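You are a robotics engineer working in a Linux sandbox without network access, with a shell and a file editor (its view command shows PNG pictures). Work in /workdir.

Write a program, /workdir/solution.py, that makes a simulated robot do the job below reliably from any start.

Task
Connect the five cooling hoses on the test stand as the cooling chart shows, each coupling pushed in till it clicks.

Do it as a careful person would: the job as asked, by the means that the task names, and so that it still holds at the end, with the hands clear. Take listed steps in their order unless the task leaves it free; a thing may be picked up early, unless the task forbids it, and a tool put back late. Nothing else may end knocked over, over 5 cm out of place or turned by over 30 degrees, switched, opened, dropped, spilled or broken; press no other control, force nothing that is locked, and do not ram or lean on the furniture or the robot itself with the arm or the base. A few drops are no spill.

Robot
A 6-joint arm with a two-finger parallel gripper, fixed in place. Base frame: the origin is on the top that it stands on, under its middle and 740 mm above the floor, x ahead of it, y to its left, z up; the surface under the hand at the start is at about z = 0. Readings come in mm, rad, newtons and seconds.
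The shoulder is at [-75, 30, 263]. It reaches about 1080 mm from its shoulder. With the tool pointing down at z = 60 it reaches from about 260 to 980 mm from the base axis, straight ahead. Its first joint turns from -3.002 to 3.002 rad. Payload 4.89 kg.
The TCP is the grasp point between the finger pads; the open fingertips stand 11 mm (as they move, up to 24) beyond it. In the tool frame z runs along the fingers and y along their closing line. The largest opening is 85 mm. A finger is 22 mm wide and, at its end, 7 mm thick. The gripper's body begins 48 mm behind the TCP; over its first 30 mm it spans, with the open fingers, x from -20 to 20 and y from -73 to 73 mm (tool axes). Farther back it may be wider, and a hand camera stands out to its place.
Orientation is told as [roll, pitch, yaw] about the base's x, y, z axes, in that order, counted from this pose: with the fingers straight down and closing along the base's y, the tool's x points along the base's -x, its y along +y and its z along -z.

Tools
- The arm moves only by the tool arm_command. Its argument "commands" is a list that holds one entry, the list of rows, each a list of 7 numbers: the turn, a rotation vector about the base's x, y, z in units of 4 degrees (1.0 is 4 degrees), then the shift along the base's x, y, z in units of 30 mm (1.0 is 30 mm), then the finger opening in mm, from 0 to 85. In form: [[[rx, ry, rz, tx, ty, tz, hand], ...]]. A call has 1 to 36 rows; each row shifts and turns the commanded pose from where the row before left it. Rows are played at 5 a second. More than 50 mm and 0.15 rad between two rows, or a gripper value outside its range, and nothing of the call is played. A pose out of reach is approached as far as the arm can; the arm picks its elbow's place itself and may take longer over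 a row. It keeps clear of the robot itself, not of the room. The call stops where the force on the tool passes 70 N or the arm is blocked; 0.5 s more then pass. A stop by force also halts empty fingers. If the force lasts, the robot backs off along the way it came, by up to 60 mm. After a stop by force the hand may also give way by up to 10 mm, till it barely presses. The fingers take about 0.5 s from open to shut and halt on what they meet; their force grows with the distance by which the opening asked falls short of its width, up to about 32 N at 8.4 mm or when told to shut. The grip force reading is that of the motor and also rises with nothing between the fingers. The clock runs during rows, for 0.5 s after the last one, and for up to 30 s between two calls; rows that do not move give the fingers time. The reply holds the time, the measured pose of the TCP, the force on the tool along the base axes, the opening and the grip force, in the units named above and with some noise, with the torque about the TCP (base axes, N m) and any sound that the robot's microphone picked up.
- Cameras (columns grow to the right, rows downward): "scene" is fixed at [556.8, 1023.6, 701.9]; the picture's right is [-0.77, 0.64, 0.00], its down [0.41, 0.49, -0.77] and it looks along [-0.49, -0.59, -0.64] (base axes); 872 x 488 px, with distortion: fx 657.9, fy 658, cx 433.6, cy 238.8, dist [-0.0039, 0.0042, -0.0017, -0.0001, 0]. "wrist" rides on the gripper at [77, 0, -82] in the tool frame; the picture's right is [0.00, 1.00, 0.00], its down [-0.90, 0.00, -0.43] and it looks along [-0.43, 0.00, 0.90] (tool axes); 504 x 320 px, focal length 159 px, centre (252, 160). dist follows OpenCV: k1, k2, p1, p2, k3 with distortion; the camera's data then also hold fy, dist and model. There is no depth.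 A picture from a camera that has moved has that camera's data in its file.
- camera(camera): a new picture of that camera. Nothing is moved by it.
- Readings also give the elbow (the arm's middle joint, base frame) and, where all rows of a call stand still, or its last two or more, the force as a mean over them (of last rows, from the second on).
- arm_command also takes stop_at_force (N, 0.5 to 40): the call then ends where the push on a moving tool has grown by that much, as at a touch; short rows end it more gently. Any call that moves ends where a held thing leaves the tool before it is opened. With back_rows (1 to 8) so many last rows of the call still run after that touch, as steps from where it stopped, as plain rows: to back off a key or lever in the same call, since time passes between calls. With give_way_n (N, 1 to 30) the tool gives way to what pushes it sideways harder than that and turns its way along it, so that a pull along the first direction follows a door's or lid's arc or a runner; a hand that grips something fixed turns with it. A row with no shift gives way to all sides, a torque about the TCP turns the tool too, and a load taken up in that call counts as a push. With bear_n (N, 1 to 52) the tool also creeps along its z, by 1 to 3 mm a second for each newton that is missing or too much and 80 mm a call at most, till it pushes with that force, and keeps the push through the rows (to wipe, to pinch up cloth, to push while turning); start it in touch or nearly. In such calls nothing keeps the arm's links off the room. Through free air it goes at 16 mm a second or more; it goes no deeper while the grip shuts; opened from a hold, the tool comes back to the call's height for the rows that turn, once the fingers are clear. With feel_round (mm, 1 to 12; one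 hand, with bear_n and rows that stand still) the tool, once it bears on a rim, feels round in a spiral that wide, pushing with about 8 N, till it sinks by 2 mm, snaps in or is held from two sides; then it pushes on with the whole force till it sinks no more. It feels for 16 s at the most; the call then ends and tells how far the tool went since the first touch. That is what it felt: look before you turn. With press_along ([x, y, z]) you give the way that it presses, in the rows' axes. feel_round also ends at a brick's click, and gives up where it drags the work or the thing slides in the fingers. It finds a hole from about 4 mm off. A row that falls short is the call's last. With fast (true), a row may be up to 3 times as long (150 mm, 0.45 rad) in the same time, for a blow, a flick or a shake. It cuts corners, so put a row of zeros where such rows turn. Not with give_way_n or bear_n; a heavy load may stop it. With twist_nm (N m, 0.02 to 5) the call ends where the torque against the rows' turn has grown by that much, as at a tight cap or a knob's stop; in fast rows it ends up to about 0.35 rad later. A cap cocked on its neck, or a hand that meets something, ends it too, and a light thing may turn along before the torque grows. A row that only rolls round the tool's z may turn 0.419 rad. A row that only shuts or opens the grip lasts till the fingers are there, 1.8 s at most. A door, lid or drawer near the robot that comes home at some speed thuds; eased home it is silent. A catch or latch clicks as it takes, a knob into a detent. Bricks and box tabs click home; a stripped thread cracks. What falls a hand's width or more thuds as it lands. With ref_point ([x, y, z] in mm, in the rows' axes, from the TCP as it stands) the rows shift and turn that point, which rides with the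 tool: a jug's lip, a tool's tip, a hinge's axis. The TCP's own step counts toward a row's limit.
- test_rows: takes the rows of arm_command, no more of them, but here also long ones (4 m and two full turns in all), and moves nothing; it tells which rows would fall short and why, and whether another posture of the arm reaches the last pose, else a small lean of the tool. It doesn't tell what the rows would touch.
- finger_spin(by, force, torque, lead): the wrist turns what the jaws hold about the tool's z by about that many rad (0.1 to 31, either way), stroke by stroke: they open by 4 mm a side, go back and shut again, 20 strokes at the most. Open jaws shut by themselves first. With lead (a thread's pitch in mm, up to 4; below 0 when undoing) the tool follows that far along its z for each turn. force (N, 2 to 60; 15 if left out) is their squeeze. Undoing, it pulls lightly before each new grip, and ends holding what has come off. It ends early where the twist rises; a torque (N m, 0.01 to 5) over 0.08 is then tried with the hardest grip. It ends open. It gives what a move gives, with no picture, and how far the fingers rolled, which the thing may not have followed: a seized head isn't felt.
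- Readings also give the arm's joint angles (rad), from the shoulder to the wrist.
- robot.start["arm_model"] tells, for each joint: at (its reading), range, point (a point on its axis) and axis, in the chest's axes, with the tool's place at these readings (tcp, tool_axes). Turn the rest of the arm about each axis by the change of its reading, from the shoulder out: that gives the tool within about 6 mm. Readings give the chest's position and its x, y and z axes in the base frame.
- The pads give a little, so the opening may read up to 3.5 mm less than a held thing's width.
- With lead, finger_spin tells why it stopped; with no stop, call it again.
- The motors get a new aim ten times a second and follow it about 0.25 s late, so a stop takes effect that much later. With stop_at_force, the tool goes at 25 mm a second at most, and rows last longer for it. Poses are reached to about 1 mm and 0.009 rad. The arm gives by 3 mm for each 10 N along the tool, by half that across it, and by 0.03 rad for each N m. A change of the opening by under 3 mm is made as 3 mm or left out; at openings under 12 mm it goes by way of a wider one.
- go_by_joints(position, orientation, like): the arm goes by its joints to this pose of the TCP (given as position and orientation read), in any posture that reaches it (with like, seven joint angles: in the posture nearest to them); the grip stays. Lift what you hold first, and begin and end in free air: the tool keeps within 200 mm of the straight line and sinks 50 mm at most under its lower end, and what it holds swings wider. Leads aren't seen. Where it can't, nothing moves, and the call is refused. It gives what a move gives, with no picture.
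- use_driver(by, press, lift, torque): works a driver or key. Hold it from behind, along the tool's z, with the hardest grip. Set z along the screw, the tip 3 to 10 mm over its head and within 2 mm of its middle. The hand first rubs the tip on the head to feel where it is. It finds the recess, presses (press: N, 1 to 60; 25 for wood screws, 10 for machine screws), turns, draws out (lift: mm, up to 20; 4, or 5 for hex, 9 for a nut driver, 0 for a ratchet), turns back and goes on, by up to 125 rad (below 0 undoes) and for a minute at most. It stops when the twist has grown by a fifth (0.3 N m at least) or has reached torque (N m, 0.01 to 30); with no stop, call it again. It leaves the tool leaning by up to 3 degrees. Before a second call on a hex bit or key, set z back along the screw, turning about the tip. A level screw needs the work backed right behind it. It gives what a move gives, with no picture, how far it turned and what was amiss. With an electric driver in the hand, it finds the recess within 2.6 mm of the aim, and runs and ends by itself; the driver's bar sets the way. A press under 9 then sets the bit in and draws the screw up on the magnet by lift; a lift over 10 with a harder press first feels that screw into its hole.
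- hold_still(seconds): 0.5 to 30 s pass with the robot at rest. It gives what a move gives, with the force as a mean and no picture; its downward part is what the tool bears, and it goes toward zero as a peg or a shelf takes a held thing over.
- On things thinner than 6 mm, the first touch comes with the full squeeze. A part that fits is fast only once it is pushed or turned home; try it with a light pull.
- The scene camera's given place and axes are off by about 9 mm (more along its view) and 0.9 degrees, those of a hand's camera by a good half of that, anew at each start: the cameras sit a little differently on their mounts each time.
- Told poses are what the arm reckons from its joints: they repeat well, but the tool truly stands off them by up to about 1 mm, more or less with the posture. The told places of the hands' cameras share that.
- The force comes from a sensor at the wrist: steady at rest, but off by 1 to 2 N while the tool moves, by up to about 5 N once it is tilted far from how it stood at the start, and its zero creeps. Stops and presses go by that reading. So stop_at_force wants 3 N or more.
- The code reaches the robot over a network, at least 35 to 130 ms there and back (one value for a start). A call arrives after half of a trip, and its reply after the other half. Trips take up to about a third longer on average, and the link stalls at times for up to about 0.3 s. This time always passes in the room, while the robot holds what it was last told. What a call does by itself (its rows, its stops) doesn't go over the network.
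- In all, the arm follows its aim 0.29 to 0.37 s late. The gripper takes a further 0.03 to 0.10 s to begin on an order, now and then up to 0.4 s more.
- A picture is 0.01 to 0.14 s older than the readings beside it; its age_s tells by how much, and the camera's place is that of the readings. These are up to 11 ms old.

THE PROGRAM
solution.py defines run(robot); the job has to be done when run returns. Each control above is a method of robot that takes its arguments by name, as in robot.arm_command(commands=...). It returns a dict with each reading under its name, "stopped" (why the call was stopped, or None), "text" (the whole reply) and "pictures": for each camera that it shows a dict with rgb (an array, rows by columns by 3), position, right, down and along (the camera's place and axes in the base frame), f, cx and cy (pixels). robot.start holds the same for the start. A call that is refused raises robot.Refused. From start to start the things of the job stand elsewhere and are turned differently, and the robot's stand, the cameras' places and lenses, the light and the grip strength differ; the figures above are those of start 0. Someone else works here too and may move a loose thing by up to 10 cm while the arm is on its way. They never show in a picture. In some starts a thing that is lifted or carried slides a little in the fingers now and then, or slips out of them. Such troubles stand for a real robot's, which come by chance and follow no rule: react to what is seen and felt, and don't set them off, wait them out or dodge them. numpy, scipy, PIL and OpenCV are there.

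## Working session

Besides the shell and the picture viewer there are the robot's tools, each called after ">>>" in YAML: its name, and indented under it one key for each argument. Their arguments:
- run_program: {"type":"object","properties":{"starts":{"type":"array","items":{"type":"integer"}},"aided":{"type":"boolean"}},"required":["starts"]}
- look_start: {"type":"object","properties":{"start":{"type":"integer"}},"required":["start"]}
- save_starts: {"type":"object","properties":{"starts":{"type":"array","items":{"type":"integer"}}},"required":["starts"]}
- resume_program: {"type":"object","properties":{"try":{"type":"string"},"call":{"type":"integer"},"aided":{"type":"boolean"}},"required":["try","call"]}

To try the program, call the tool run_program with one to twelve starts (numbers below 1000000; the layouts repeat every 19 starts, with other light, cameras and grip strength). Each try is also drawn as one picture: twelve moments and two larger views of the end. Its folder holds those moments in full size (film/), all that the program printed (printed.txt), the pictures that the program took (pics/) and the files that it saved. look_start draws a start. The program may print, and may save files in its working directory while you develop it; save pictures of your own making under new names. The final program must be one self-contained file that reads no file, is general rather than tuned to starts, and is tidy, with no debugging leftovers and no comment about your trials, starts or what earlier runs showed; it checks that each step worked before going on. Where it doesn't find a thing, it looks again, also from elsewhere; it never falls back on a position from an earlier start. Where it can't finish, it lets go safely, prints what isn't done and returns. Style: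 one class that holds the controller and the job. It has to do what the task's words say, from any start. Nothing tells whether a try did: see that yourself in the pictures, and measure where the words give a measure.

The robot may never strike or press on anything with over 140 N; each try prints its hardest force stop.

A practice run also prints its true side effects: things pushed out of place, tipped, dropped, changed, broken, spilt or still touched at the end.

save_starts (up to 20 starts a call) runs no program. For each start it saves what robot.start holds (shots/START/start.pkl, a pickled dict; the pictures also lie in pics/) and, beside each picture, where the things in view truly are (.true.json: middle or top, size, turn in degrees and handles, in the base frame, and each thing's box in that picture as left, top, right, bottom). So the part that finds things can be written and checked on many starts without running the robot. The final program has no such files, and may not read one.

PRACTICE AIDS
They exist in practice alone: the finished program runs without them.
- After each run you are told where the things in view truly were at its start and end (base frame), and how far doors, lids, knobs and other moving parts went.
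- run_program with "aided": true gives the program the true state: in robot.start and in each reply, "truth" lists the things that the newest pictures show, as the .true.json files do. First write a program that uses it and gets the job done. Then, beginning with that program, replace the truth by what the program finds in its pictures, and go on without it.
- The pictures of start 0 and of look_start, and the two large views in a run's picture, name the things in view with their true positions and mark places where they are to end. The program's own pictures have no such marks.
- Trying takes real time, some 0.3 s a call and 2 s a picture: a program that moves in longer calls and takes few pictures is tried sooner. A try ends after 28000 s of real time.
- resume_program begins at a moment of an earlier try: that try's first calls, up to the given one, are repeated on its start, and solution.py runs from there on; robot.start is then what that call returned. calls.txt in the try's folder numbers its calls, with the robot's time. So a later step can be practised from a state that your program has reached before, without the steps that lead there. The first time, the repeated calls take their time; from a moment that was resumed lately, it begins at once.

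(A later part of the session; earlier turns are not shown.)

```bash
cd /workdir; ls; wc -l src/*; cat build.sh; cat src/00_head.py src/10_arm.py
```

```text
build.sh
dev
pics
runs
shots
solution.py
src
start0
v
  191 src/00_head.py
  298 src/10_arm.py
  235 src/20_see.py
  110 src/25_chart.py
  338 src/30_find.py
  416 src/40_hand.py
  164 src/90_job.py
 1752 total
#!/bin/bash
cd /workdir
cat src/*.py > dev/core.py
if [ "$1" = final ]; then grep -v '#DBG' dev/core.py > solution.py; else cat dev/core.py dev/wrap.py > solution.py; fi
python3 -m py_compile solution.py && rm -rf __pycache__
"""Plugs the five cooling hoses into the test stand as its chart shows.

Lengths are in mm and angles in rad. A pose is a pair (position, rotation) of the TCP in the base frame. The stand
frame has s along the row of ports, t across it toward the chart and z up; its origin lies under the first port.
"""
import re
from types import SimpleNamespace as Record

import cv2
import numpy as np
from scipy import ndimage, optimize, sparse, spatial
from scipy.spatial.transform import Rotation

UP = np.array([0.0, 0.0, 1.0])
TOOL_DOWN = np.diag([-1.0, 1.0, -1.0])
WIDE = 85.0

# The stand: five blocks with two upright ports each, on a plate. Boxes are (s0, s1, t0, t1, z0, z1).
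PORT_S = np.array([94.0 * (k // 2) + 42.0 * (k % 2) for k in range(10)])
PORT_Z = 45.5
PORT_NAMES = ("UPPER OUT", "UPPER IN", "LOWER IN", "LOWER OUT", "WATER FLOW", "WATER RETURN",
              "INVERTER IN", "INVERTER OUT", "METER IN", "METER OUT")
BLOCK_RGB = ((170, 80, 45), (170, 80, 45), (165, 125, 45), (60, 64, 62), (160, 160, 160))
STAND_BOXES = ([(-36, 454, -60, 50, 0, 10)] + [(s - 21, s + 63, -33, 25, 10, 45) for s in PORT_S[::2]]
               + [(12, 30, 25, 45, 10, 62), (106, 124, 25, 45, 10, 62), (182, 236, 25, 46, 18, 34),
                  (265, 341, 25, 43, 10, 43)])
WARM_PARTS = (1, 2, 3, 6, 7, 8)

# The chart: a leaning board whose diagram has one coloured dot for each port, in the order of the stand.
CHART_SIZE = (420.0, 300.0)
CHART_BOX = (-216, 216, -4, 309, -4, 0)
CHART_LEAN = np.radians(60)
CHART_MIDDLE = np.array([[0.0, 130.0]])
CHART_DOTS = np.column_stack([(PORT_S - PORT_S.mean()) * 0.857, np.full(10, 181.0)])
CHART_KEYS = np.array([(-178.0, v) for v in (110, 88, 66, 44, 21)])

# The robot's own mounting plate, column and camera post, as boxes in the base frame.
MOUNT_BOXES = ((-120, 150, -215, 125, 70, 100), (-15, 135, -75, 75, 100, 330), (-110, -55, -195, -140, 100, 700),
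               (-85, 85, -85, 85, 0, 70))

# The upper arm and the housings at its ends lie beside the plane of the arm: (how far to its left, radius).
SHOULDER_BALL, UPPER_ARM, ELBOW_BALL = (158.0, 60.0), (138.0, 52.0), (147.0, 55.0)

# A coupling along its axis, from the middle of its sleeve toward its tip: (from, to, radius).
STUB, SLEEVE, NUT, STEM = (-22.0, -9.0, 3.6), (-9.0, 9.0, 7.5), (9.0, 23.0, 8.2), (23.0, 35.5, 3.5)
SEATED = 23.0
HOSE_RADIUS = 3.6
HOSE_LENGTH = {"blue": 324.0, "yellow": 274.0, "green": 324.0, "white": 254.0, "red": 324.0}
COLOURS = tuple(HOSE_LENGTH)
BRASS = len(COLOURS)

# A hose that hangs from a coupling leaning by HANG_LEAN has its free tip this far aside, and this much less than its
# length below.
HANG_LEAN, HANG_OUT, HANG_SHORT = 0.9, 130.0, 48.0

# Where a tip feels for a port's bore, in turn: (away from the hand, sideways).
POKES = ((0, 0), (2.5, 0), (-2.5, 0), (5, 0), (-5, 0), (1.2, 2.3), (1.2, -2.3), (7.5, 0), (-1.4, 2.3), (-1.4, -2.3),
         (10, 0), (-7.5, 0))

# How a coupling that binds in its port is tilted, in turn, in degrees that bring its top toward the hand.
ROCKS = (3, 6, 9, 4, 0, -3, -6, -9, -4, 0)

# The part of the bench, in the stand frame, on which hoses are looked for, the pitch of the grid that covers it, and
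# the t of the wall behind it.
BENCH = (-160, 620, -236, 340, 0, 240)
VOXEL = 4.0
WALL = 465.0

# How many setbacks one hose may have before it is left.
PATIENCE = 7


def unit(v):
    v = np.asarray(v, float)
    return v / np.maximum(np.linalg.norm(v, axis=-1, keepdims=True), 1e-9)


def turn(vector):
    return Rotation.from_rotvec(vector).as_matrix()


def turn_between(a, b):
    return Rotation.from_matrix(b @ a.T).as_rotvec()


def axes(z, x):
    """The rotation whose z axis is z and whose x axis is as near to x as can be."""
    z = unit(z)
    x = unit(x - z * np.dot(x, z))
    return np.column_stack([x, np.cross(z, x), z])


def heading(azimuth, elevation=0.0):
    level = np.cos(elevation)
    return np.stack(np.broadcast_arrays(np.cos(azimuth) * level, np.sin(azimuth) * level, np.sin(elevation)), -1)


def shifted(pose, offset):
    return pose[0] + offset, pose[1]


def backed_off(pose, distance):
    return shifted(pose, -distance * pose[1][:, 2])


def raised_to(pose, height):
    return shifted(pose, UP * max(height - pose[0][2], 0.0))


def ramp(value, low, high):
    return np.clip((value - low) / (high - low), 0.0, 1.0)


def lattice(*ranges):
    return np.stack(np.meshgrid(*ranges, indexing="ij"), -1).reshape(-1, len(ranges))


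def box_skin(box, pitch):
    """Points on the top and the sides of a box."""
    low, high = np.array(box[::2], float), np.array(box[1::2], float)
    points = lattice(*[np.linspace(a, b, int(np.ceil((b - a) / pitch)) + 1) for a, b in zip(low, high)])
    return points[(points == high).any(1) | (points[:, :2] == low[:2]).any(1)]


def balls(points, radius):
    return np.column_stack([points, np.broadcast_to(radius, len(points))])


def within(things, centre, reach):
    return things[np.linalg.norm(things[:, :3] - centre, axis=1) < reach]


def clearance(some, others):
    """The least gap between two sets of balls."""
    gaps = spatial.distance.cdist(some[:, :3], others[:, :3]) - some[:, 3:] - others[:, 3]
    return gaps.min(initial=np.inf)


def arch(start, end, length):
    """Points on a hose of this length that leaves two places straight up."""
    share = np.linspace(0, 1, 48)[:, None]
    for handle in range(20, 260, 6):
        points = (start + (end - start) * share ** 2 * (3 - 2 * share) + UP * handle * 3 * share * (1 - share))
        if np.linalg.norm(np.diff(points, axis=0), axis=1).sum() > length:
            break
    return points


def coupling_balls(centre, axis):
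    return balls(centre + np.outer([-4, 1, 6, 11, 16, 20, 27, 32], axis), [8, 8, 8, 8.5, 8.5, 8.5, 3.5, 3.5])


class Setback(Exception):
    """A step did not work out; it may be tried again."""


class HoseJob:
    """The arm's controller and the job of connecting the hoses."""

    def __init__(self, robot):
        self.robot = robot
        self.heard = ""
        self.note(robot.start)
        self.aim = (self.position, self.rotation)
        self.came = []
        self.opening = WIDE
        self.arm = self.measure_arm(robot.start["arm_model"])
        self.pan_range = (-np.pi, np.pi)

        self.lens_fault = np.zeros(6)
        self.balance = np.ones(3, np.float32)
        camera = self.make_view(robot.start["pictures"]["wrist"])
        self.camera_on_tool = (self.rotation.T @ (camera.position - self.position), self.rotation.T @ camera.rotation)

        self.stand = None
        self.chart = None
        self.chart_home = None
        self.edge = BENCH[2]
        self.mount = np.vstack([balls(box_skin(box, 18), 14.0) for box in MOUNT_BOXES])
        self.fixtures = self.mount

        self.circuit = {}
        self.plugged = {}
        self.lines = {colour: np.zeros((0, 3)) for colour in COLOURS}
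        self.ends = []
        self.free_end = {}
        self.held = None
        self.way_back = []
        self.working_on = []
        self.setbacks = dict.fromkeys(COLOURS, 0)
        self.tried = []
    # ---------------------------------------------------------------- the arm

    def note(self, reply):
        self.position = np.array(reply["position"], float)
        self.rotation = Rotation.from_euler("xyz", reply["orientation"]).as_matrix() @ TOOL_DOWN
        self.joints = np.delete(np.array(reply["joint angles"], float), 2)
        self.force = np.array(reply["force"], float)
        self.width = float(reply["width"])
        self.heard += "".join(line for line in reply["text"].splitlines() if line.startswith("heard"))

    def measure_arm(self, model):
        point, axis = np.array(model["point"], float), np.array(model["axis"], float)
        left = axis[1]
        reach = abs(np.dot(np.array(model["tcp"]) - point[5], axis[6]))
        centre = np.array(model["tcp"]) - axis[6] * reach
        return Record(
            shoulder=point[0] + np.array(self.robot.start["chest position"], float),
            side=np.dot(centre - point[0], left),
            upper=np.linalg.norm(np.cross(point[3] - point[1], left)),
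            fore=np.linalg.norm(np.cross(point[4] - point[3], left)),
            wrist=abs(np.dot(centre - point[4], axis[5])),
            hand=reach,
            limits=np.delete(np.array(model["range"], float), 2, axis=0))

    def solve(self, pose):
        """The joint angles for a pose and balls that cover the arm's links, or None if it is out of reach."""
        position, rotation = pose
        arm, tool = self.arm, rotation[:, 2]
        centre = position - arm.hand * tool
        offset = centre - arm.shoulder
        radius = np.hypot(offset[0], offset[1])
        if radius < arm.side + 40:
            return None
        pan = np.arctan2(offset[1], offset[0]) - np.arcsin(arm.side / radius)
        out, left = heading(pan), heading(pan + np.pi / 2)
        bend = np.arccos(np.clip(tool @ left, -1, 1))
        pitch = np.arctan2(-tool @ out, -tool[2])
        link = np.sin(pitch) * UP - np.cos(pitch) * out
        wrist = centre + arm.wrist * link
        ahead, above = (wrist - arm.shoulder) @ out, wrist[2] - arm.shoulder[2]
        cosine = (ahead ** 2 + above ** 2 - arm.upper ** 2 - arm.fore ** 2) / (2 * arm.upper * arm.fore)
        if abs(cosine) > 0.97 or np.sin(bend) < 0.2:
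            return None
        elbow = np.arccos(cosine)
        lift = np.arctan2(ahead, above) - np.arctan2(arm.fore * np.sin(elbow), arm.upper + arm.fore * cosine)
        roll = np.arctan2(np.cross(link, rotation[:, 0]) @ tool, link @ rotation[:, 0])
        joints = np.array([pan, lift, elbow, (lift + elbow - pitch + 1.3) % (2 * np.pi) - 1.3, bend, roll])
        if (joints < arm.limits[:, 0] + 0.06).any() or (joints > arm.limits[:, 1] - 0.06).any():
            return None
        root = wrist - arm.side * left
        knee = arm.shoulder + arm.upper * (np.cos(lift) * UP + np.sin(lift) * out)
        chain = [np.linspace(centre - 20 * link, wrist, 4), np.linspace(wrist, root - 20 * left, 4),
                 np.linspace(root, knee, 8)]
        upper = np.linspace(arm.shoulder, knee, 11)[3:] + UPPER_ARM[0] * left
        return joints, np.vstack([balls(np.vstack(chain), 42.0), balls(upper, UPPER_ARM[1]),
                                  balls([knee + ELBOW_BALL[0] * left], ELBOW_BALL[1])])

    @staticmethod
    def rotation_at(joints):
        pan, lift, elbow, nod, bend, roll = joints
        return (turn(UP * pan) @ turn([0, lift + elbow - nod, 0]) @ turn([np.pi / 2 - bend, 0, 0])
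                @ turn(-UP * roll) @ TOOL_DOWN)

    @staticmethod
    def hand_boxes(opening):
        """The y > 0 half of the hand as boxes (x0, x1, y0, y1, z0, z1) in the tool frame; the pad comes first."""
        y = opening / 2
        z = -77.5 + np.sqrt(57.5 ** 2 - (y - 5.7) ** 2)
        boxes = [(-11, 11, y, y + 7, z + 6, z + 44), (-7.5, 7.5, y + 6, y + 13.5, z, z + 37.5),
                 (-13.5, 13.5, y + 1, y + 14, z - 6, z + 7), (-13.5, 13.5, y + 7, y + 31, z - 13, z + 1),
                 (-20, 20, 0, 42, -105, -50), (-37, 37, 0, 37, -280, -85), (-55, -30, 0, 17, -121, -84),
                 (62, 97, 0, 22, -118, -83), (30, 70, 0, 15, -125, -97)]
        for a, b in np.linspace((y + 25.5, z - 6.5), (58 + opening / 18, -63 - opening / 3.6), 4)[1:]:
            boxes.append((-15, 15, a - 11, a + 6, b - 7, b + 9))
        for a, b in np.linspace((y + 7.5, z), (13.2, -77.5), 4)[1:3]:
            boxes.append((-19.5, 19.5, a - 7, a + 7, b - 10, b + 10))
        return np.array(boxes, float)

    def gap(self, pose, boxes, obstacles):
        """The least distance from the hand to any of these balls; below zero they overlap."""
        local = (obstacles[:, :3] - pose[0]) @ pose[1]
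        local[:, 1] = np.abs(local[:, 1])
        reach = obstacles[:, 3] + 25
        near = ((local > boxes[:, ::2].min(0) - reach[:, None]) & (local < boxes[:, 1::2].max(0) + reach[:, None]))
        near = near.all(1)
        if not near.any():
            return 25.0
        local = local[near, None]
        out = np.maximum(boxes[:, ::2] - local, local - boxes[:, 1::2])
        distance = np.linalg.norm(np.maximum(out, 0), axis=2) + np.minimum(out.max(2), 0)
        return min(25.0, (distance.min(1) - obstacles[near, 3]).min())

    @staticmethod
    def arm_gap(links, obstacles):
        """The least distance from the obstacles to those of the arm's links that are as low as the chart's top."""
        return clearance(links[links[:, 2] - links[:, 3] < 290], obstacles)

    @staticmethod
    def heights(pose, boxes):
        """How high the lowest corner of each of the hand's boxes is over the table."""
        x, y, z = pose[1][2]
        return (pose[0][2] + np.minimum(x * boxes[:, 0], x * boxes[:, 1]) - abs(y) * boxes[:, 3]
                + np.minimum(z * boxes[:, 4], z * boxes[:, 5]))

    def passable(self, poses, margin=8.0, floor=25.0, obstacles=None, opening=None):
        """Whether the arm can follow these poses in one posture with room to spare."""
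        obstacles = self.obstacles() if obstacles is None else obstacles
        opening = max(self.opening, 16.0) if opening is None else opening
        boxes, before = self.hand_boxes(opening), None
        for pose in poses:
            posture = self.solve(pose)
            if posture is None or (before is not None and np.abs(posture[0] - before).max() > 0.6):
                return False
            before, links = posture
            if not self.pan_range[0] < before[0] < self.pan_range[1] or self.heights(pose, boxes).min() < floor:
                return False
            _, t, z = self.on_stand(links[:, :3]).T
            if (t + links[:, 3]).max() > WALL - 8 or (z - links[:, 3] < np.where(t > self.edge - 45, 18, 0)).any():
                return False
            if self.arm_gap(links, obstacles) < min(margin + 2, 6) or self.gap(pose, boxes, obstacles) < margin:
                return False
        return True

    @staticmethod
    def line(start, end, step=40.0, angle=0.13, about=(0, 0, 0)):
        """Poses from start to end, along which the tool's point `about` goes straight."""
        swing = turn_between(start[1], end[1])
        a, b = start[0] + start[1] @ about, end[0] + end[1] @ about
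        count = int(np.ceil(max(np.linalg.norm(b - a) / step, np.linalg.norm(swing) / angle, 1e-3)))
        rotations = [turn(swing * k / count) @ start[1] for k in range(1, count + 1)]
        return [(a + (b - a) * k / count - r @ about, r) for k, r in enumerate(rotations, 1)]

    def polyline(self, poses, **options):
        return [pose for a, b in zip(poses, poses[1:]) for pose in self.line(a, b, **options)]

    def swing(self, start, end):
        """Poses along a straight line, turned the way that the joints take, so that none passes its limit."""
        a, b = self.solve(start), self.solve(end)
        if a is None or b is None:
            return self.line(start, end)
        count = int(np.ceil(max(np.linalg.norm(end[0] - start[0]) / 40, np.abs(b[0] - a[0]).max() / 0.12, 1)))
        shares = np.arange(1, count + 1) / count
        return [(start[0] + (end[0] - start[0]) * k, self.rotation_at(a[0] + (b[0] - a[0]) * k)) for k in shares]

    def rows(self, poses):
        """The command that takes the tool from its present aim through these poses."""
        rows = [[*np.degrees(turn_between(a[1], b[1])) / 4, *(b[0] - a[0]) / 30, self.opening]
                for a, b in zip([self.aim] + poses, poses)]
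        return [np.array(rows).tolist()]

    def reachable(self, poses, later=False):
        """Asks the robot's own controller whether it would follow these poses, from here or, later, from the first."""
        def thinned(way, count):
            return way[::-1][::int(np.ceil(len(way) / count))][::-1]

        lead = thinned(self.swing(self.aim, raised_to(poses[0], 200)), 8) if later else []
        try:
            text = self.robot.test_rows(commands=self.rows(lead + thinned(poses, 35 - len(lead))))["text"]
        except self.robot.Refused:
            return False
        short = re.search(r"short: row ([\d, ]*\d)", text)
        return "every row is in reach" in text or bool(short and int(short[1].split(",")[-1]) <= len(lead))

    def play(self, poses, **options):
        """Moves through the poses, noting the way it came; returns why the arm stopped early, or None."""
        poses = self.polyline([self.aim] + list(poses), step=48.0, angle=0.145)
        self.came = [self.aim]
        while poses:
            part, poses = poses[:36], poses[36:]
            try:
                reply = self.robot.arm_command(commands=self.rows(part), **options)
            except self.robot.Refused as refusal:
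                return str(refusal)
            self.note(reply)
            misses = [np.linalg.norm(p - self.position) + 100 * np.linalg.norm(turn_between(r, self.rotation))
                      for p, r in part]
            if reply["stopped"] or "out of reach" in reply["text"] or misses[-1] > 7 + 0.4 * np.linalg.norm(self.force):
                self.came += part[:int(np.argmin(misses))]
                self.aim = (self.position, self.rotation)
                return reply["stopped"] or "it fell short"
            self.came += part
            self.aim = part[-1]
        return None

    def move(self, poses):
        """Moves through free air; if the arm is stopped on the way, it comes back and the move fails."""
        stopped = self.play(poses)
        if stopped:
            self.play(self.came[::-1])
            raise Setback(f"a move ended early ({stopped})")
        slip, twist = self.position - self.aim[0], turn_between(self.aim[1], self.rotation)
        self.aim = (self.aim[0] + 0.3 * slip, turn(0.3 * twist) @ self.aim[1])

    def feel(self, goal, step, force):
        """Goes straight toward a pose in short rows till something is felt; returns how far short of it that was."""
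        start = self.aim
        if not self.play(self.line(start, goal, step=step), stop_at_force=force):
            return 0.0
        way = unit(goal[0] - start[0])
        self.aim = (start[0] + way * ((self.position - start[0]) @ way), goal[1])
        return float(np.linalg.norm(goal[0] - self.aim[0]))

    def set_opening(self, opening):
        self.opening = float(opening)
        self.play([self.aim])

    def route(self, goal, but=None, margin=8.0):
        """A clear way for the hand from here to a pose, or None."""
        start, obstacles = self.aim, self.obstacles(but)
        if not self.passable([goal], margin, obstacles=obstacles):
            return None
        boxes = self.hand_boxes(max(self.opening, 16.0))
        posture = self.solve(start)
        if posture is not None and self.arm_gap(posture[1], obstacles) < 7:
            margin = 0.0
        margin = min(margin, self.gap(start, boxes, obstacles) - 1)
        floor = min(25.0, self.heights(start, boxes).min() - 1)
        for height in (0, 150, 220, 300, 380, 460):
            for back in (0, 60):
                leave, enter = backed_off(start, back), backed_off(goal, back)
                first, last = raised_to(leave, height), raised_to(enter, height)
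                poses = (self.polyline([start, leave, first]) + self.swing(first, last)
                         + self.polyline([last, enter, goal]))
                poses = [b for a, b in zip([start] + poses, poses) if self.apart(a, b)] or [goal]
                if self.passable(poses, margin, floor, obstacles) and self.reachable(poses):
                    return poses
        return None

    @staticmethod
    def apart(a, b):
        return np.linalg.norm(a[0] - b[0]) > 0.05 or np.abs(a[1] - b[1]).max() > 1e-3

    def travel(self, goal, but=None, margin=8.0):
        """Brings the hand to rest at a pose if there is a clear way; tells whether there was."""
        poses = self.route(goal, but, margin)
        if poses is not None:
            self.move(poses + poses[-1:])
        return poses is not None

    # ---------------------------------------------------------------- what is in the way

    def world(self, points):
        """From the stand frame to the base frame."""
        return np.asarray(points, float) @ self.stand.rotation.T + self.stand.origin

    def on_stand(self, points):
        return (np.asarray(points, float) - self.stand.origin) @ self.stand.rotation

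    def port(self, number):
        return self.world([PORT_S[number], 0, self.stand.top])

    def front(self):
        return -self.stand.rotation[:, 1]

    def chart_balls(self, place):
        width, height = CHART_SIZE
        face = lattice(np.linspace(-width / 2, width / 2, 36), np.linspace(0, height, 26))
        return balls(self.chart_points(place, face), 7.0)

    def update_fixtures(self):
        """Covers the robot's mount, the stand and the chart with balls; an unseen chart may be anywhere behind."""
        parts = [self.mount] + [balls(self.world(box_skin(box, 6)), 0.0) for box in STAND_BOXES]
        if self.chart is None:
            parts.append(balls(self.world(box_skin((-40, 520, 150, WALL, 0, 260), 20)), 15.0))
        else:
            parts.append(self.chart_balls(self.chart))
        self.fixtures = np.vstack(parts)

    def solids(self):
        """What must not be touched: the fixtures and the couplings that are home."""
        return np.vstack([self.fixtures] + [coupling_balls(self.port(k) + UP * SEATED, -UP) for k in self.plugged])

    def loose_things(self, but=None, whole=False):
        """The hoses and loose couplings as last seen, leaving out one coupling and its hose, next to it or whole."""
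        parts = [np.zeros((0, 4))]
        for colour, points in self.lines.items():
            if but is not None and colour == but.colour:
                points = points[np.linalg.norm(points - but.centre, axis=1) > (np.inf if whole else 38)]
            parts.append(balls(points, HOSE_RADIUS))
        for end in self.ends:
            if but is None or np.linalg.norm(end.centre - but.centre) > 11:
                parts.append(coupling_balls(end.centre, end.axis))
        return np.vstack(parts)

    def arches(self, but=None):
        """Roughly where the hoses rise that have been plugged in, with a margin."""
        parts = [np.zeros((0, 4))]
        for colour, ports in self.circuit.items():
            feet = [self.port(number) + UP * (SEATED + 9) for number in ports if number in self.plugged]
            if len(feet) == 1 and colour in self.free_end and but is None:
                feet.append(self.free_end[colour] + UP * 45)
            if len(feet) == 2:
                points = arch(*feet, HOSE_LENGTH[colour] - 18)
                parts.append(balls(points, 4 + 20 * ramp(points[:, 2], 70, 150)))
        return np.vstack(parts)

    def obstacles(self, but=None):
        return np.vstack([self.solids(), self.loose_things(but), self.arches(but)])
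```

```bash
cd /workdir; cat src/20_see.py src/25_chart.py
```

```text
    # ---------------------------------------------------------------- pictures

    def make_view(self, picture, wrist=True):
        rgb = np.asarray(picture["rgb"])
        told = np.column_stack([picture["right"], picture["down"], picture["along"]]).astype(float)
        view = Record(rgb=rgb, wrist=wrist, told=(np.array(picture["position"], float), told), focal=picture["f"],
                      centre=np.array([picture["cx"], picture["cy"]], float) - 0.5, maps=None,
                      tool=(self.position, self.rotation), free=np.ones(rgb.shape[:2], np.float32))
        self.place_camera(view, self.lens_fault if wrist else np.zeros(6))
        if wrist:
            self.mask_hand(view)
        return view

    @staticmethod
    def place_camera(view, fault):
        view.position = view.told[0] + view.told[1] @ fault[:3]
        view.rotation = view.told[1] @ turn(fault[3:])

    def mask_hand(self, view):
        boxes = self.hand_boxes(self.width)
        for box in boxes[boxes[:, 5] > -80]:
            corners = lattice(box[:2], box[2:4], np.maximum(box[4:], -75))
            for side in (1, -1):
                pixels, _ = self.project(view, corners * (1, side, 1) @ self.rotation.T + self.position)
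                cv2.fillConvexPoly(view.free, cv2.convexHull(np.round(pixels).astype(np.int32)), 0.0)

    def snap(self, camera="wrist"):
        return self.make_view(self.robot.camera(camera=camera)["pictures"][camera], camera == "wrist")

    @staticmethod
    def project(view, points):
        local = (points - view.position) @ view.rotation
        depth = local[..., 2]
        pixels = local[..., :2] / np.maximum(depth, 1.0)[..., None] * view.focal + view.centre
        return np.clip(pixels, -5000, 5000), depth

    def sample(self, view, image, points):
        """The values of an image where these points appear; zero outside it."""
        pixels = self.project(view, points)[0].astype(np.float32)
        flat = pixels.reshape(-1, 2)
        padded = np.vstack([flat, np.zeros((-len(flat) % 256, 2), np.float32)]).reshape(-1, 256, 2)
        values = cv2.remap(image, padded, None, cv2.INTER_LINEAR, borderMode=cv2.BORDER_CONSTANT)
        return values.reshape((-1,) + image.shape[2:])[:len(flat)].reshape(pixels.shape[:-1] + image.shape[2:])

    def camera_pose(self, target, azimuth, elevation, distance, above=0.15):
        """The tool pose that shows a point from a direction; azimuth 0 is the stand's front.

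        The point appears `above` rad over the picture's middle, clear of the fingers.
        """
        place, axes_on_tool = self.camera_on_tool
        azimuth += self.stand.yaw - np.pi / 2
        along = -heading(azimuth, elevation + above)
        camera = axes(along, heading(azimuth + np.pi / 2))
        rotation = camera @ axes_on_tool.T
        return target + distance * heading(azimuth, elevation) - rotation @ place, rotation

    def look(self, target, choices):
        """Takes a picture of a point from the first of these (azimuth, elevation, distance) that the arm can take."""
        for azimuth, elevation, distance in choices:
            if self.travel(self.camera_pose(target, np.radians(azimuth), np.radians(elevation), distance)):
                return self.snap()
        return None

    def look_at(self, s, t, azimuth, elevation, distance, z=0.0):
        """A picture of a place in the stand frame, from about this direction, or None."""
        return self.look(self.world([s, t, z]),
                         [(azimuth * share, elevation + tilt, distance + back) for back in (0, 40, 90)
                          for share, tilt in ((1, 0), (1, -10 if elevation > 60 else 10), (0.5, 0))])

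    def look_round(self, places):
        """Pictures of all these places that the arm can show."""
        self.opening = WIDE
        return [view for view in (self.look_at(*place) for place in places) if view is not None]

    # ---------------------------------------------------------------- finding the stand

    @staticmethod
    def tones(rgb):
        """Redness, yellowness and lightness, none of which changes its pattern with the exposure."""
        r, g, b = np.moveaxis(np.log(rgb.astype(np.float32) + 12), -1, 0)
        return np.stack([1.5 * (r - g), g - b, 0.6 * g], -1)

    def stand_pattern(self, pitch):
        s, t = np.meshgrid(np.arange(-21, 439, 1.0), np.arange(-33, 25, 1.0))
        rgb = np.full(s.shape + (3,), 70.0, np.float32)
        for block, colour in enumerate(BLOCK_RGB):
            rgb[np.abs(s - 94 * block - 21) < 42] = colour
        across = np.abs(s[..., None] - PORT_S).min(-1)
        rgb[(across < 18.5) & (np.abs(t + 24.5) < 6.5)] = 190
        rgb[np.hypot(across, t) < 9] = 130
        rgb[np.hypot(across, t) < 4] = 30
        return self.tones(cv2.resize(rgb, None, fx=1 / pitch, fy=1 / pitch, interpolation=cv2.INTER_AREA))

    def match_stand(self, view, middle, span, yaws, pitch):
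        """Slides the pattern of the blocks over a top view; returns the best likeness and the stand's pose."""
        pattern, image = self.stand_pattern(pitch), self.tones(cv2.GaussianBlur(view.rgb, (0, 0), 0.8))
        s, t = np.arange(-span - 230, span + 230, pitch), np.arange(-span - 30, span + 30, pitch)
        plane = np.stack(np.broadcast_arrays(s[None], t[:, None], 0.0), -1)
        best = (-1.0, None)
        for yaw in yaws:
            rotation = turn(UP * yaw)
            points = plane @ rotation.T + (middle[0], middle[1], PORT_Z)
            pixels = self.project(view, points)[0].astype(np.float32)
            top = cv2.remap(image, pixels, None, cv2.INTER_LINEAR, borderMode=cv2.BORDER_REPLICATE)
            likeness = cv2.matchTemplate(top, pattern, cv2.TM_CCOEFF_NORMED)
            _, score, _, (column, row) = cv2.minMaxLoc(likeness)
            if score > best[0]:
                corner = points[row, column] * (1, 1, 0)
                best = (score, self.stand_at(corner + rotation @ (21.5 - pitch / 2, 33.5 - pitch / 2, 0), yaw))
        return best

    @staticmethod
    def stand_at(origin, yaw, top=PORT_Z):
        return Record(origin=np.array([origin[0], origin[1], 0.0]), yaw=yaw, rotation=turn(UP * yaw), top=top)

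    def spot_stand(self, view):
        """Takes the stand's pose from a picture that shows most of it; tells whether it did."""
        ahead = view.position + view.rotation[:, 2] * min(view.position[2] / max(-view.rotation[2, 2], 0.05), 1000)
        score, stand = self.match_stand(view, ahead, 480, np.radians(np.arange(0, 360, 3)), 5.0)
        middle = stand.origin + stand.rotation[:, 0] * PORT_S.mean()
        score, stand = self.match_stand(view, middle, 30, stand.yaw + np.radians(np.arange(-3, 3.1, 0.5)), 2.0)
        if score < 0.5:
            return False
        self.stand = stand
        self.update_fixtures()
        return True

    def find_port(self, view, centre, span):
        """The pixel of the dark bore in its bright ring near a port's supposed place, or None."""
        steps = np.arange(-span - 8, span + 8.01, 0.5)
        points = centre + np.stack(np.broadcast_arrays(steps[None], steps[:, None], 0.0), -1)
        if np.linalg.norm(centre - view.position) > 300 or self.sample(view, view.free, points).min() < 0.99:
            return None
        patch = self.sample(view, view.rgb.min(2).astype(np.float32), points)
        radius = np.hypot(*np.meshgrid(np.arange(-8, 8.01, 0.5), np.arange(-8, 8.01, 0.5))).astype(np.float32)
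        likeness = cv2.matchTemplate(patch, ramp(radius, 3.5, 5.5), cv2.TM_CCOEFF_NORMED, mask=(radius <= 8) * np.float32(1))
        likeness = cv2.resize(np.nan_to_num(likeness, posinf=0, neginf=0), None, fx=5, fy=5, interpolation=cv2.INTER_CUBIC)
        _, score, _, spot = cv2.minMaxLoc(likeness)
        offset = (np.array(spot) - 2) / 10 - span
        return self.project(view, centre + np.append(offset, 0))[0] if score > 0.7 else None

    def calibrate(self, views):
        """Solves for the stand's pose and the hand camera's true seat from the ports in several pictures."""
        def adopt(values):
            self.stand, self.lens_fault = self.stand_at(values[:2], values[2], values[3]), values[4:]
            for view in views:
                self.place_camera(view, self.lens_fault)

        def misses(values):
            adopt(values)
            ports = [self.port(number) for number in range(10)]
            pixels = [self.project(view, ports[number])[0] - pixel for view, number, pixel in sightings]
            return np.concatenate(pixels + [(values[3:] - (PORT_Z, 0, 0, 0, 0, 0, 0)) / (0.6, 20, 20, 20, 0.03, 0.03, 0.03)])

        values = np.array([*self.stand.origin[:2], self.stand.yaw, self.stand.top, *self.lens_fault])
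        for span in (14, 5, 3):
            sightings = [(view, number, self.find_port(view, self.port(number), span))
                         for view in views for number in range(10)]
            sightings = [sighting for sighting in sightings if sighting[2] is not None]
            if len(sightings) < 16:
                return False
            fit = optimize.least_squares(misses, values, loss="soft_l1", f_scale=0.5, x_scale="jac")
            values = fit.x
            adopt(values)
        self.update_fixtures()
        return np.median(np.abs(fit.fun)) < 0.5

    # ---------------------------------------------------------------- the chart

    @staticmethod
    def chart_points(places, spots):
        """Where spots (across, up) of the chart's face are when it stands at (x, y, yaw)."""
        places = np.asarray(places, float)[..., None, :]
        across, back = spots[:, 0], spots[:, 1] * np.cos(CHART_LEAN)
        cosine, sine = np.cos(places[..., 2]), np.sin(places[..., 2])
        x, y = places[..., 0] + across * cosine - back * sine, places[..., 1] + across * sine + back * cosine
        return np.stack(np.broadcast_arrays(x, y, 4 + spots[:, 1] * np.sin(CHART_LEAN)), -1)

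    @staticmethod
    def chart_axes(place):
        """The directions across the chart, up its face and out of it."""
        return turn(UP * place[2]) @ turn([CHART_LEAN, 0, 0])

    def spot_chart(self, view):
        """Finds the chart as a pale board with colour where its keys and dots are; tells whether it did."""
        rgb = view.rgb.astype(np.float32) * self.balance
        pale = np.log(rgb.min(2) + 12)
        vivid = ramp(1 - (rgb.min(2) + 8) / (rgb.max(2) + 8), 0.35, 0.6) * ramp(rgb.max(2), 25, 60)
        half, height = CHART_SIZE[0] / 2, CHART_SIZE[1]
        rim = np.array([(u, v, 0, side) for u in np.linspace(-190, 190, 8) for v, side in ((0, -1), (height, 1))]
                       + [(side * half, v, side, 0) for v in np.linspace(20, 280, 6) for side in (-1, 1)])
        marks = np.vstack([CHART_KEYS, CHART_DOTS])

        def likeness(places, blur):
            sigma = max(blur * view.focal / np.linalg.norm(view.position - self.world([209, 300, 130])), 0.4)
            maps = cv2.GaussianBlur(np.dstack([pale, vivid]), (0, 0), sigma)
            inside, outside = [self.chart_points(places, rim[:, :2] + rim[:, 2:] * side * (3 + blur)) for side in (-1, 1)]
            seen = self.sample(view, view.free, inside) * self.sample(view, view.free, outside) > 0.99
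            edge = self.sample(view, maps, inside)[..., 0] - self.sample(view, maps, outside)[..., 0]
            colour = self.sample(view, maps, self.chart_points(places, marks))[..., 1]
            return (np.clip(edge / 0.25, -1, 1) * seen).mean(-1) + colour.mean(-1)

        spots = lattice(np.arange(-50, 470, 10), np.arange(90, 400, 10), np.radians(np.arange(-48, 49, 4)))
        places = np.column_stack([self.world(spots * (1, 1, 0))[:, :2], spots[:, 2] + self.stand.yaw])
        for blur, step in ((6, 4.0), (3, 1.5), (1, 0.5)):
            scores = np.concatenate([likeness(part, blur) for part in np.array_split(places, 12)])
            places = places[np.argmax(scores)] + lattice(*[np.arange(-4, 5)] * 3) * step / (1, 1, 200)
        scores = likeness(places, 1)
        if scores.max() < 0.8:
            return False
        self.chart = places[np.argmax(scores)]
        self.update_fixtures()
        return True

    def read_chart(self, view):
        """Reads each port's colour off the diagram; tells whether that gave two ports for each hose."""
        patch = lattice([-2.5, 0, 2.5], [-2.5, 0, 2.5])
        rgb = view.rgb.astype(np.float32)
        paper = self.chart_points(self.chart, lattice(np.linspace(-180, 180, 25), np.linspace(10, 290, 25)))
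        paper = self.sample(view, rgb, paper)
        paper = paper[(paper.min(1) > np.median(paper.min(1))) & (paper.max(1) < 250)]
        paper = np.median(paper, axis=0) if len(paper) > 20 else np.ones(3)
        names = []
        for dot in CHART_DOTS:
            points = self.chart_points(self.chart, dot + patch)
            r, g, b = np.log(np.median(self.sample(view, rgb, points), axis=0) / paper + 1e-3)
            if self.sample(view, view.free, points).min() < 0.99:
                return False
            leads = {"blue": b - g, "green": g - max(r, b), "red": r - g - 0.2, "yellow": min(r, g) - b, "white": 0.22}
            names.append(max(leads, key=leads.get))
        if any(names.count(colour) != 2 for colour in COLOURS):
            return False
        self.circuit = {colour: [port for port, name in enumerate(names) if name == colour] for colour in COLOURS}
        return True

    # ---------------------------------------------------------------- keeping the shoulder off the chart

    def chart_views(self):
        """Pictures of the chart's face, from one direction after another."""
        self.opening = WIDE
        for choice in ((0, 35, 380), (0, 45, 420), (30, 45, 400), (-30, 45, 400), (0, 65, 400), (55, 55, 380),
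                       (-55, 55, 380), (90, 65, 380), (-90, 65, 380), (120, 80, 380), (0, 85, 350)):
            middle = self.world([260, 280, 130])
            if self.chart is not None:
                middle = self.chart_points(self.chart, CHART_MIDDLE)[0]
            view = self.look(middle, [choice])
            if view is not None:
                yield view

    def find_chart(self):
        return any(self.spot_chart(view) for view in self.chart_views())

    def shoulder_gaps(self, chart, pans):
        """How far the shoulder's housing stays from the chart at these angles of the first joint."""
        width, height = CHART_SIZE
        face = self.chart_points(chart, lattice(np.linspace(-width / 2, width / 2, 43), np.linspace(150, height, 16)))
        left, radius = SHOULDER_BALL
        return np.min([spatial.distance.cdist(self.arm.shoulder + share * left * heading(pans + np.pi / 2), face).min(1)
                       for share in (0.7, 1.0)], axis=0) - radius

    def shoulder_room(self, chart):
        """The least of those gaps while the arm works round the stand."""
        x, y, _ = (self.world(lattice([-40, 470], [-330, 120], [0])) - self.arm.shoulder).T
        pans = np.arctan2(y, x) - np.arcsin(np.minimum(self.arm.side / np.hypot(x, y), 1))
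        return self.shoulder_gaps(chart, np.linspace(pans.min(), pans.max(), 60)).min()

    def mind_shoulder(self):
        """Limits the first joint to the angles that it can get to without the shoulder nearing the chart."""
        pans, now = np.linspace(-np.pi, np.pi, 361), self.joints[0]
        margin = min(18, self.shoulder_gaps(self.chart, np.array([now]))[0] - 2)
        barred = pans[self.shoulder_gaps(self.chart, pans) < margin]
        self.pan_range = (barred[barred < now].max(initial=-np.pi), barred[barred > now].min(initial=np.pi))

    def chart_grip(self, chart, height, tilt, flip):
        """The pose with the pads on both faces of the chart, at its far edge."""
        side, (across, up, normal) = self.far_side(), self.chart_axes(chart).T
        point = self.chart_points(chart, np.array([[side * (CHART_SIZE[0] / 2 - 4), height]]))[0] - 2 * normal
        return point, axes(-np.cos(tilt) * side * across - np.sin(tilt) * up, flip * up)

    def plan_slide(self, targets):
        """The first of these places to which the hand can slide the chart, with the poses before and after, or None."""
        for target in targets:
            afterward = np.vstack([self.mount, self.chart_balls(target)])
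            for grip in lattice([62, 54, 75, 95, 125], [0.56, 0.6, 0.52, 0.64, 0.48, 0.7, 0.42], [1, -1]):
                first, last = self.chart_grip(self.chart, *grip), self.chart_grip(target, *grip)
                come, leave = backed_off(first, 42), backed_off(last, 42)
                way = self.polyline([come, first, last, leave], step=20.0)
                if (self.passable([come, first], 0.0, 12.0) and self.passable([last, leave], 0.0, 12.0, afterward)
                        and self.passable(way, 0.0, 12.0, self.mount) and self.route(come, margin=0.0) is not None
                        and self.reachable(way, later=True)):
                    return target, first, last
        return None

    def slide_chart(self, targets):
        """Takes the chart by its far edge and slides it to one of these places; tells whether it got there."""
        self.opening = 45.0
        plan = self.plan_slide(targets)
        if plan is None or not self.travel(backed_off(plan[1], 42), margin=0.0):
            return False
        target, first, last = plan
        arrived = False
        if self.feel(first, 5.0, 4) < 12:
            self.set_opening(0)
            self.dbg('chart held', self.width, self.force, target - self.chart, pic=True)  #DBG
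            stopped = self.play(self.line(self.aim, last, step=4.0, angle=0.02), stop_at_force=25)
            arrived = not stopped and self.width > 1.5
            self.dbg('chart slid', self.width, self.force, self.position - last[0], pic=True)  #DBG
            self.set_opening(45)
        self.play(self.line(self.aim, backed_off(self.aim, 42), step=12.0))
        if arrived:
            self.chart = target
            self.update_fixtures()
        return arrived

    def far_side(self):
        """Which way along the stand leads away from the robot."""
        return np.sign(PORT_S.mean() - self.on_stand(self.arm.shoulder)[0])

    def make_room(self):
        """Slides the chart a little away from the robot if it stands where the shoulder has to swing."""
        for _ in range(3):
            self.mind_shoulder()
            self.find_chart()
            self.dbg('room', self.chart, self.shoulder_room(self.chart))  #DBG
            if self.shoulder_room(self.chart) > 0:
                break
            self.mind_shoulder()
            home, skew = self.chart, self.chart[2] - self.stand.yaw
            away = self.far_side() * self.stand.rotation[:2, 0]
            targets = [home + (*(distance * away), -share * skew)
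                       for distance in range(20, 150, 10) for share in (0, 1, 1.4)]
            if self.slide_chart([place for place in targets if self.shoulder_room(place) > 14][:9]):
                self.chart_home = home if self.chart_home is None else self.chart_home
        self.pan_range = (-np.pi, np.pi)

    def put_chart_back(self):
        """Slides the chart back to where it stood, if it had to be moved."""
        if self.chart_home is None:
            return
        self.find_chart()
        miss = self.chart - self.chart_home
        self.dbg('chart back', miss)  #DBG
        if not self.slide_chart([self.chart - share * miss for share in (1, 0.8, 0.6)]):
            raise Setback("the chart did not go back to its place")
        self.chart_home = None
```

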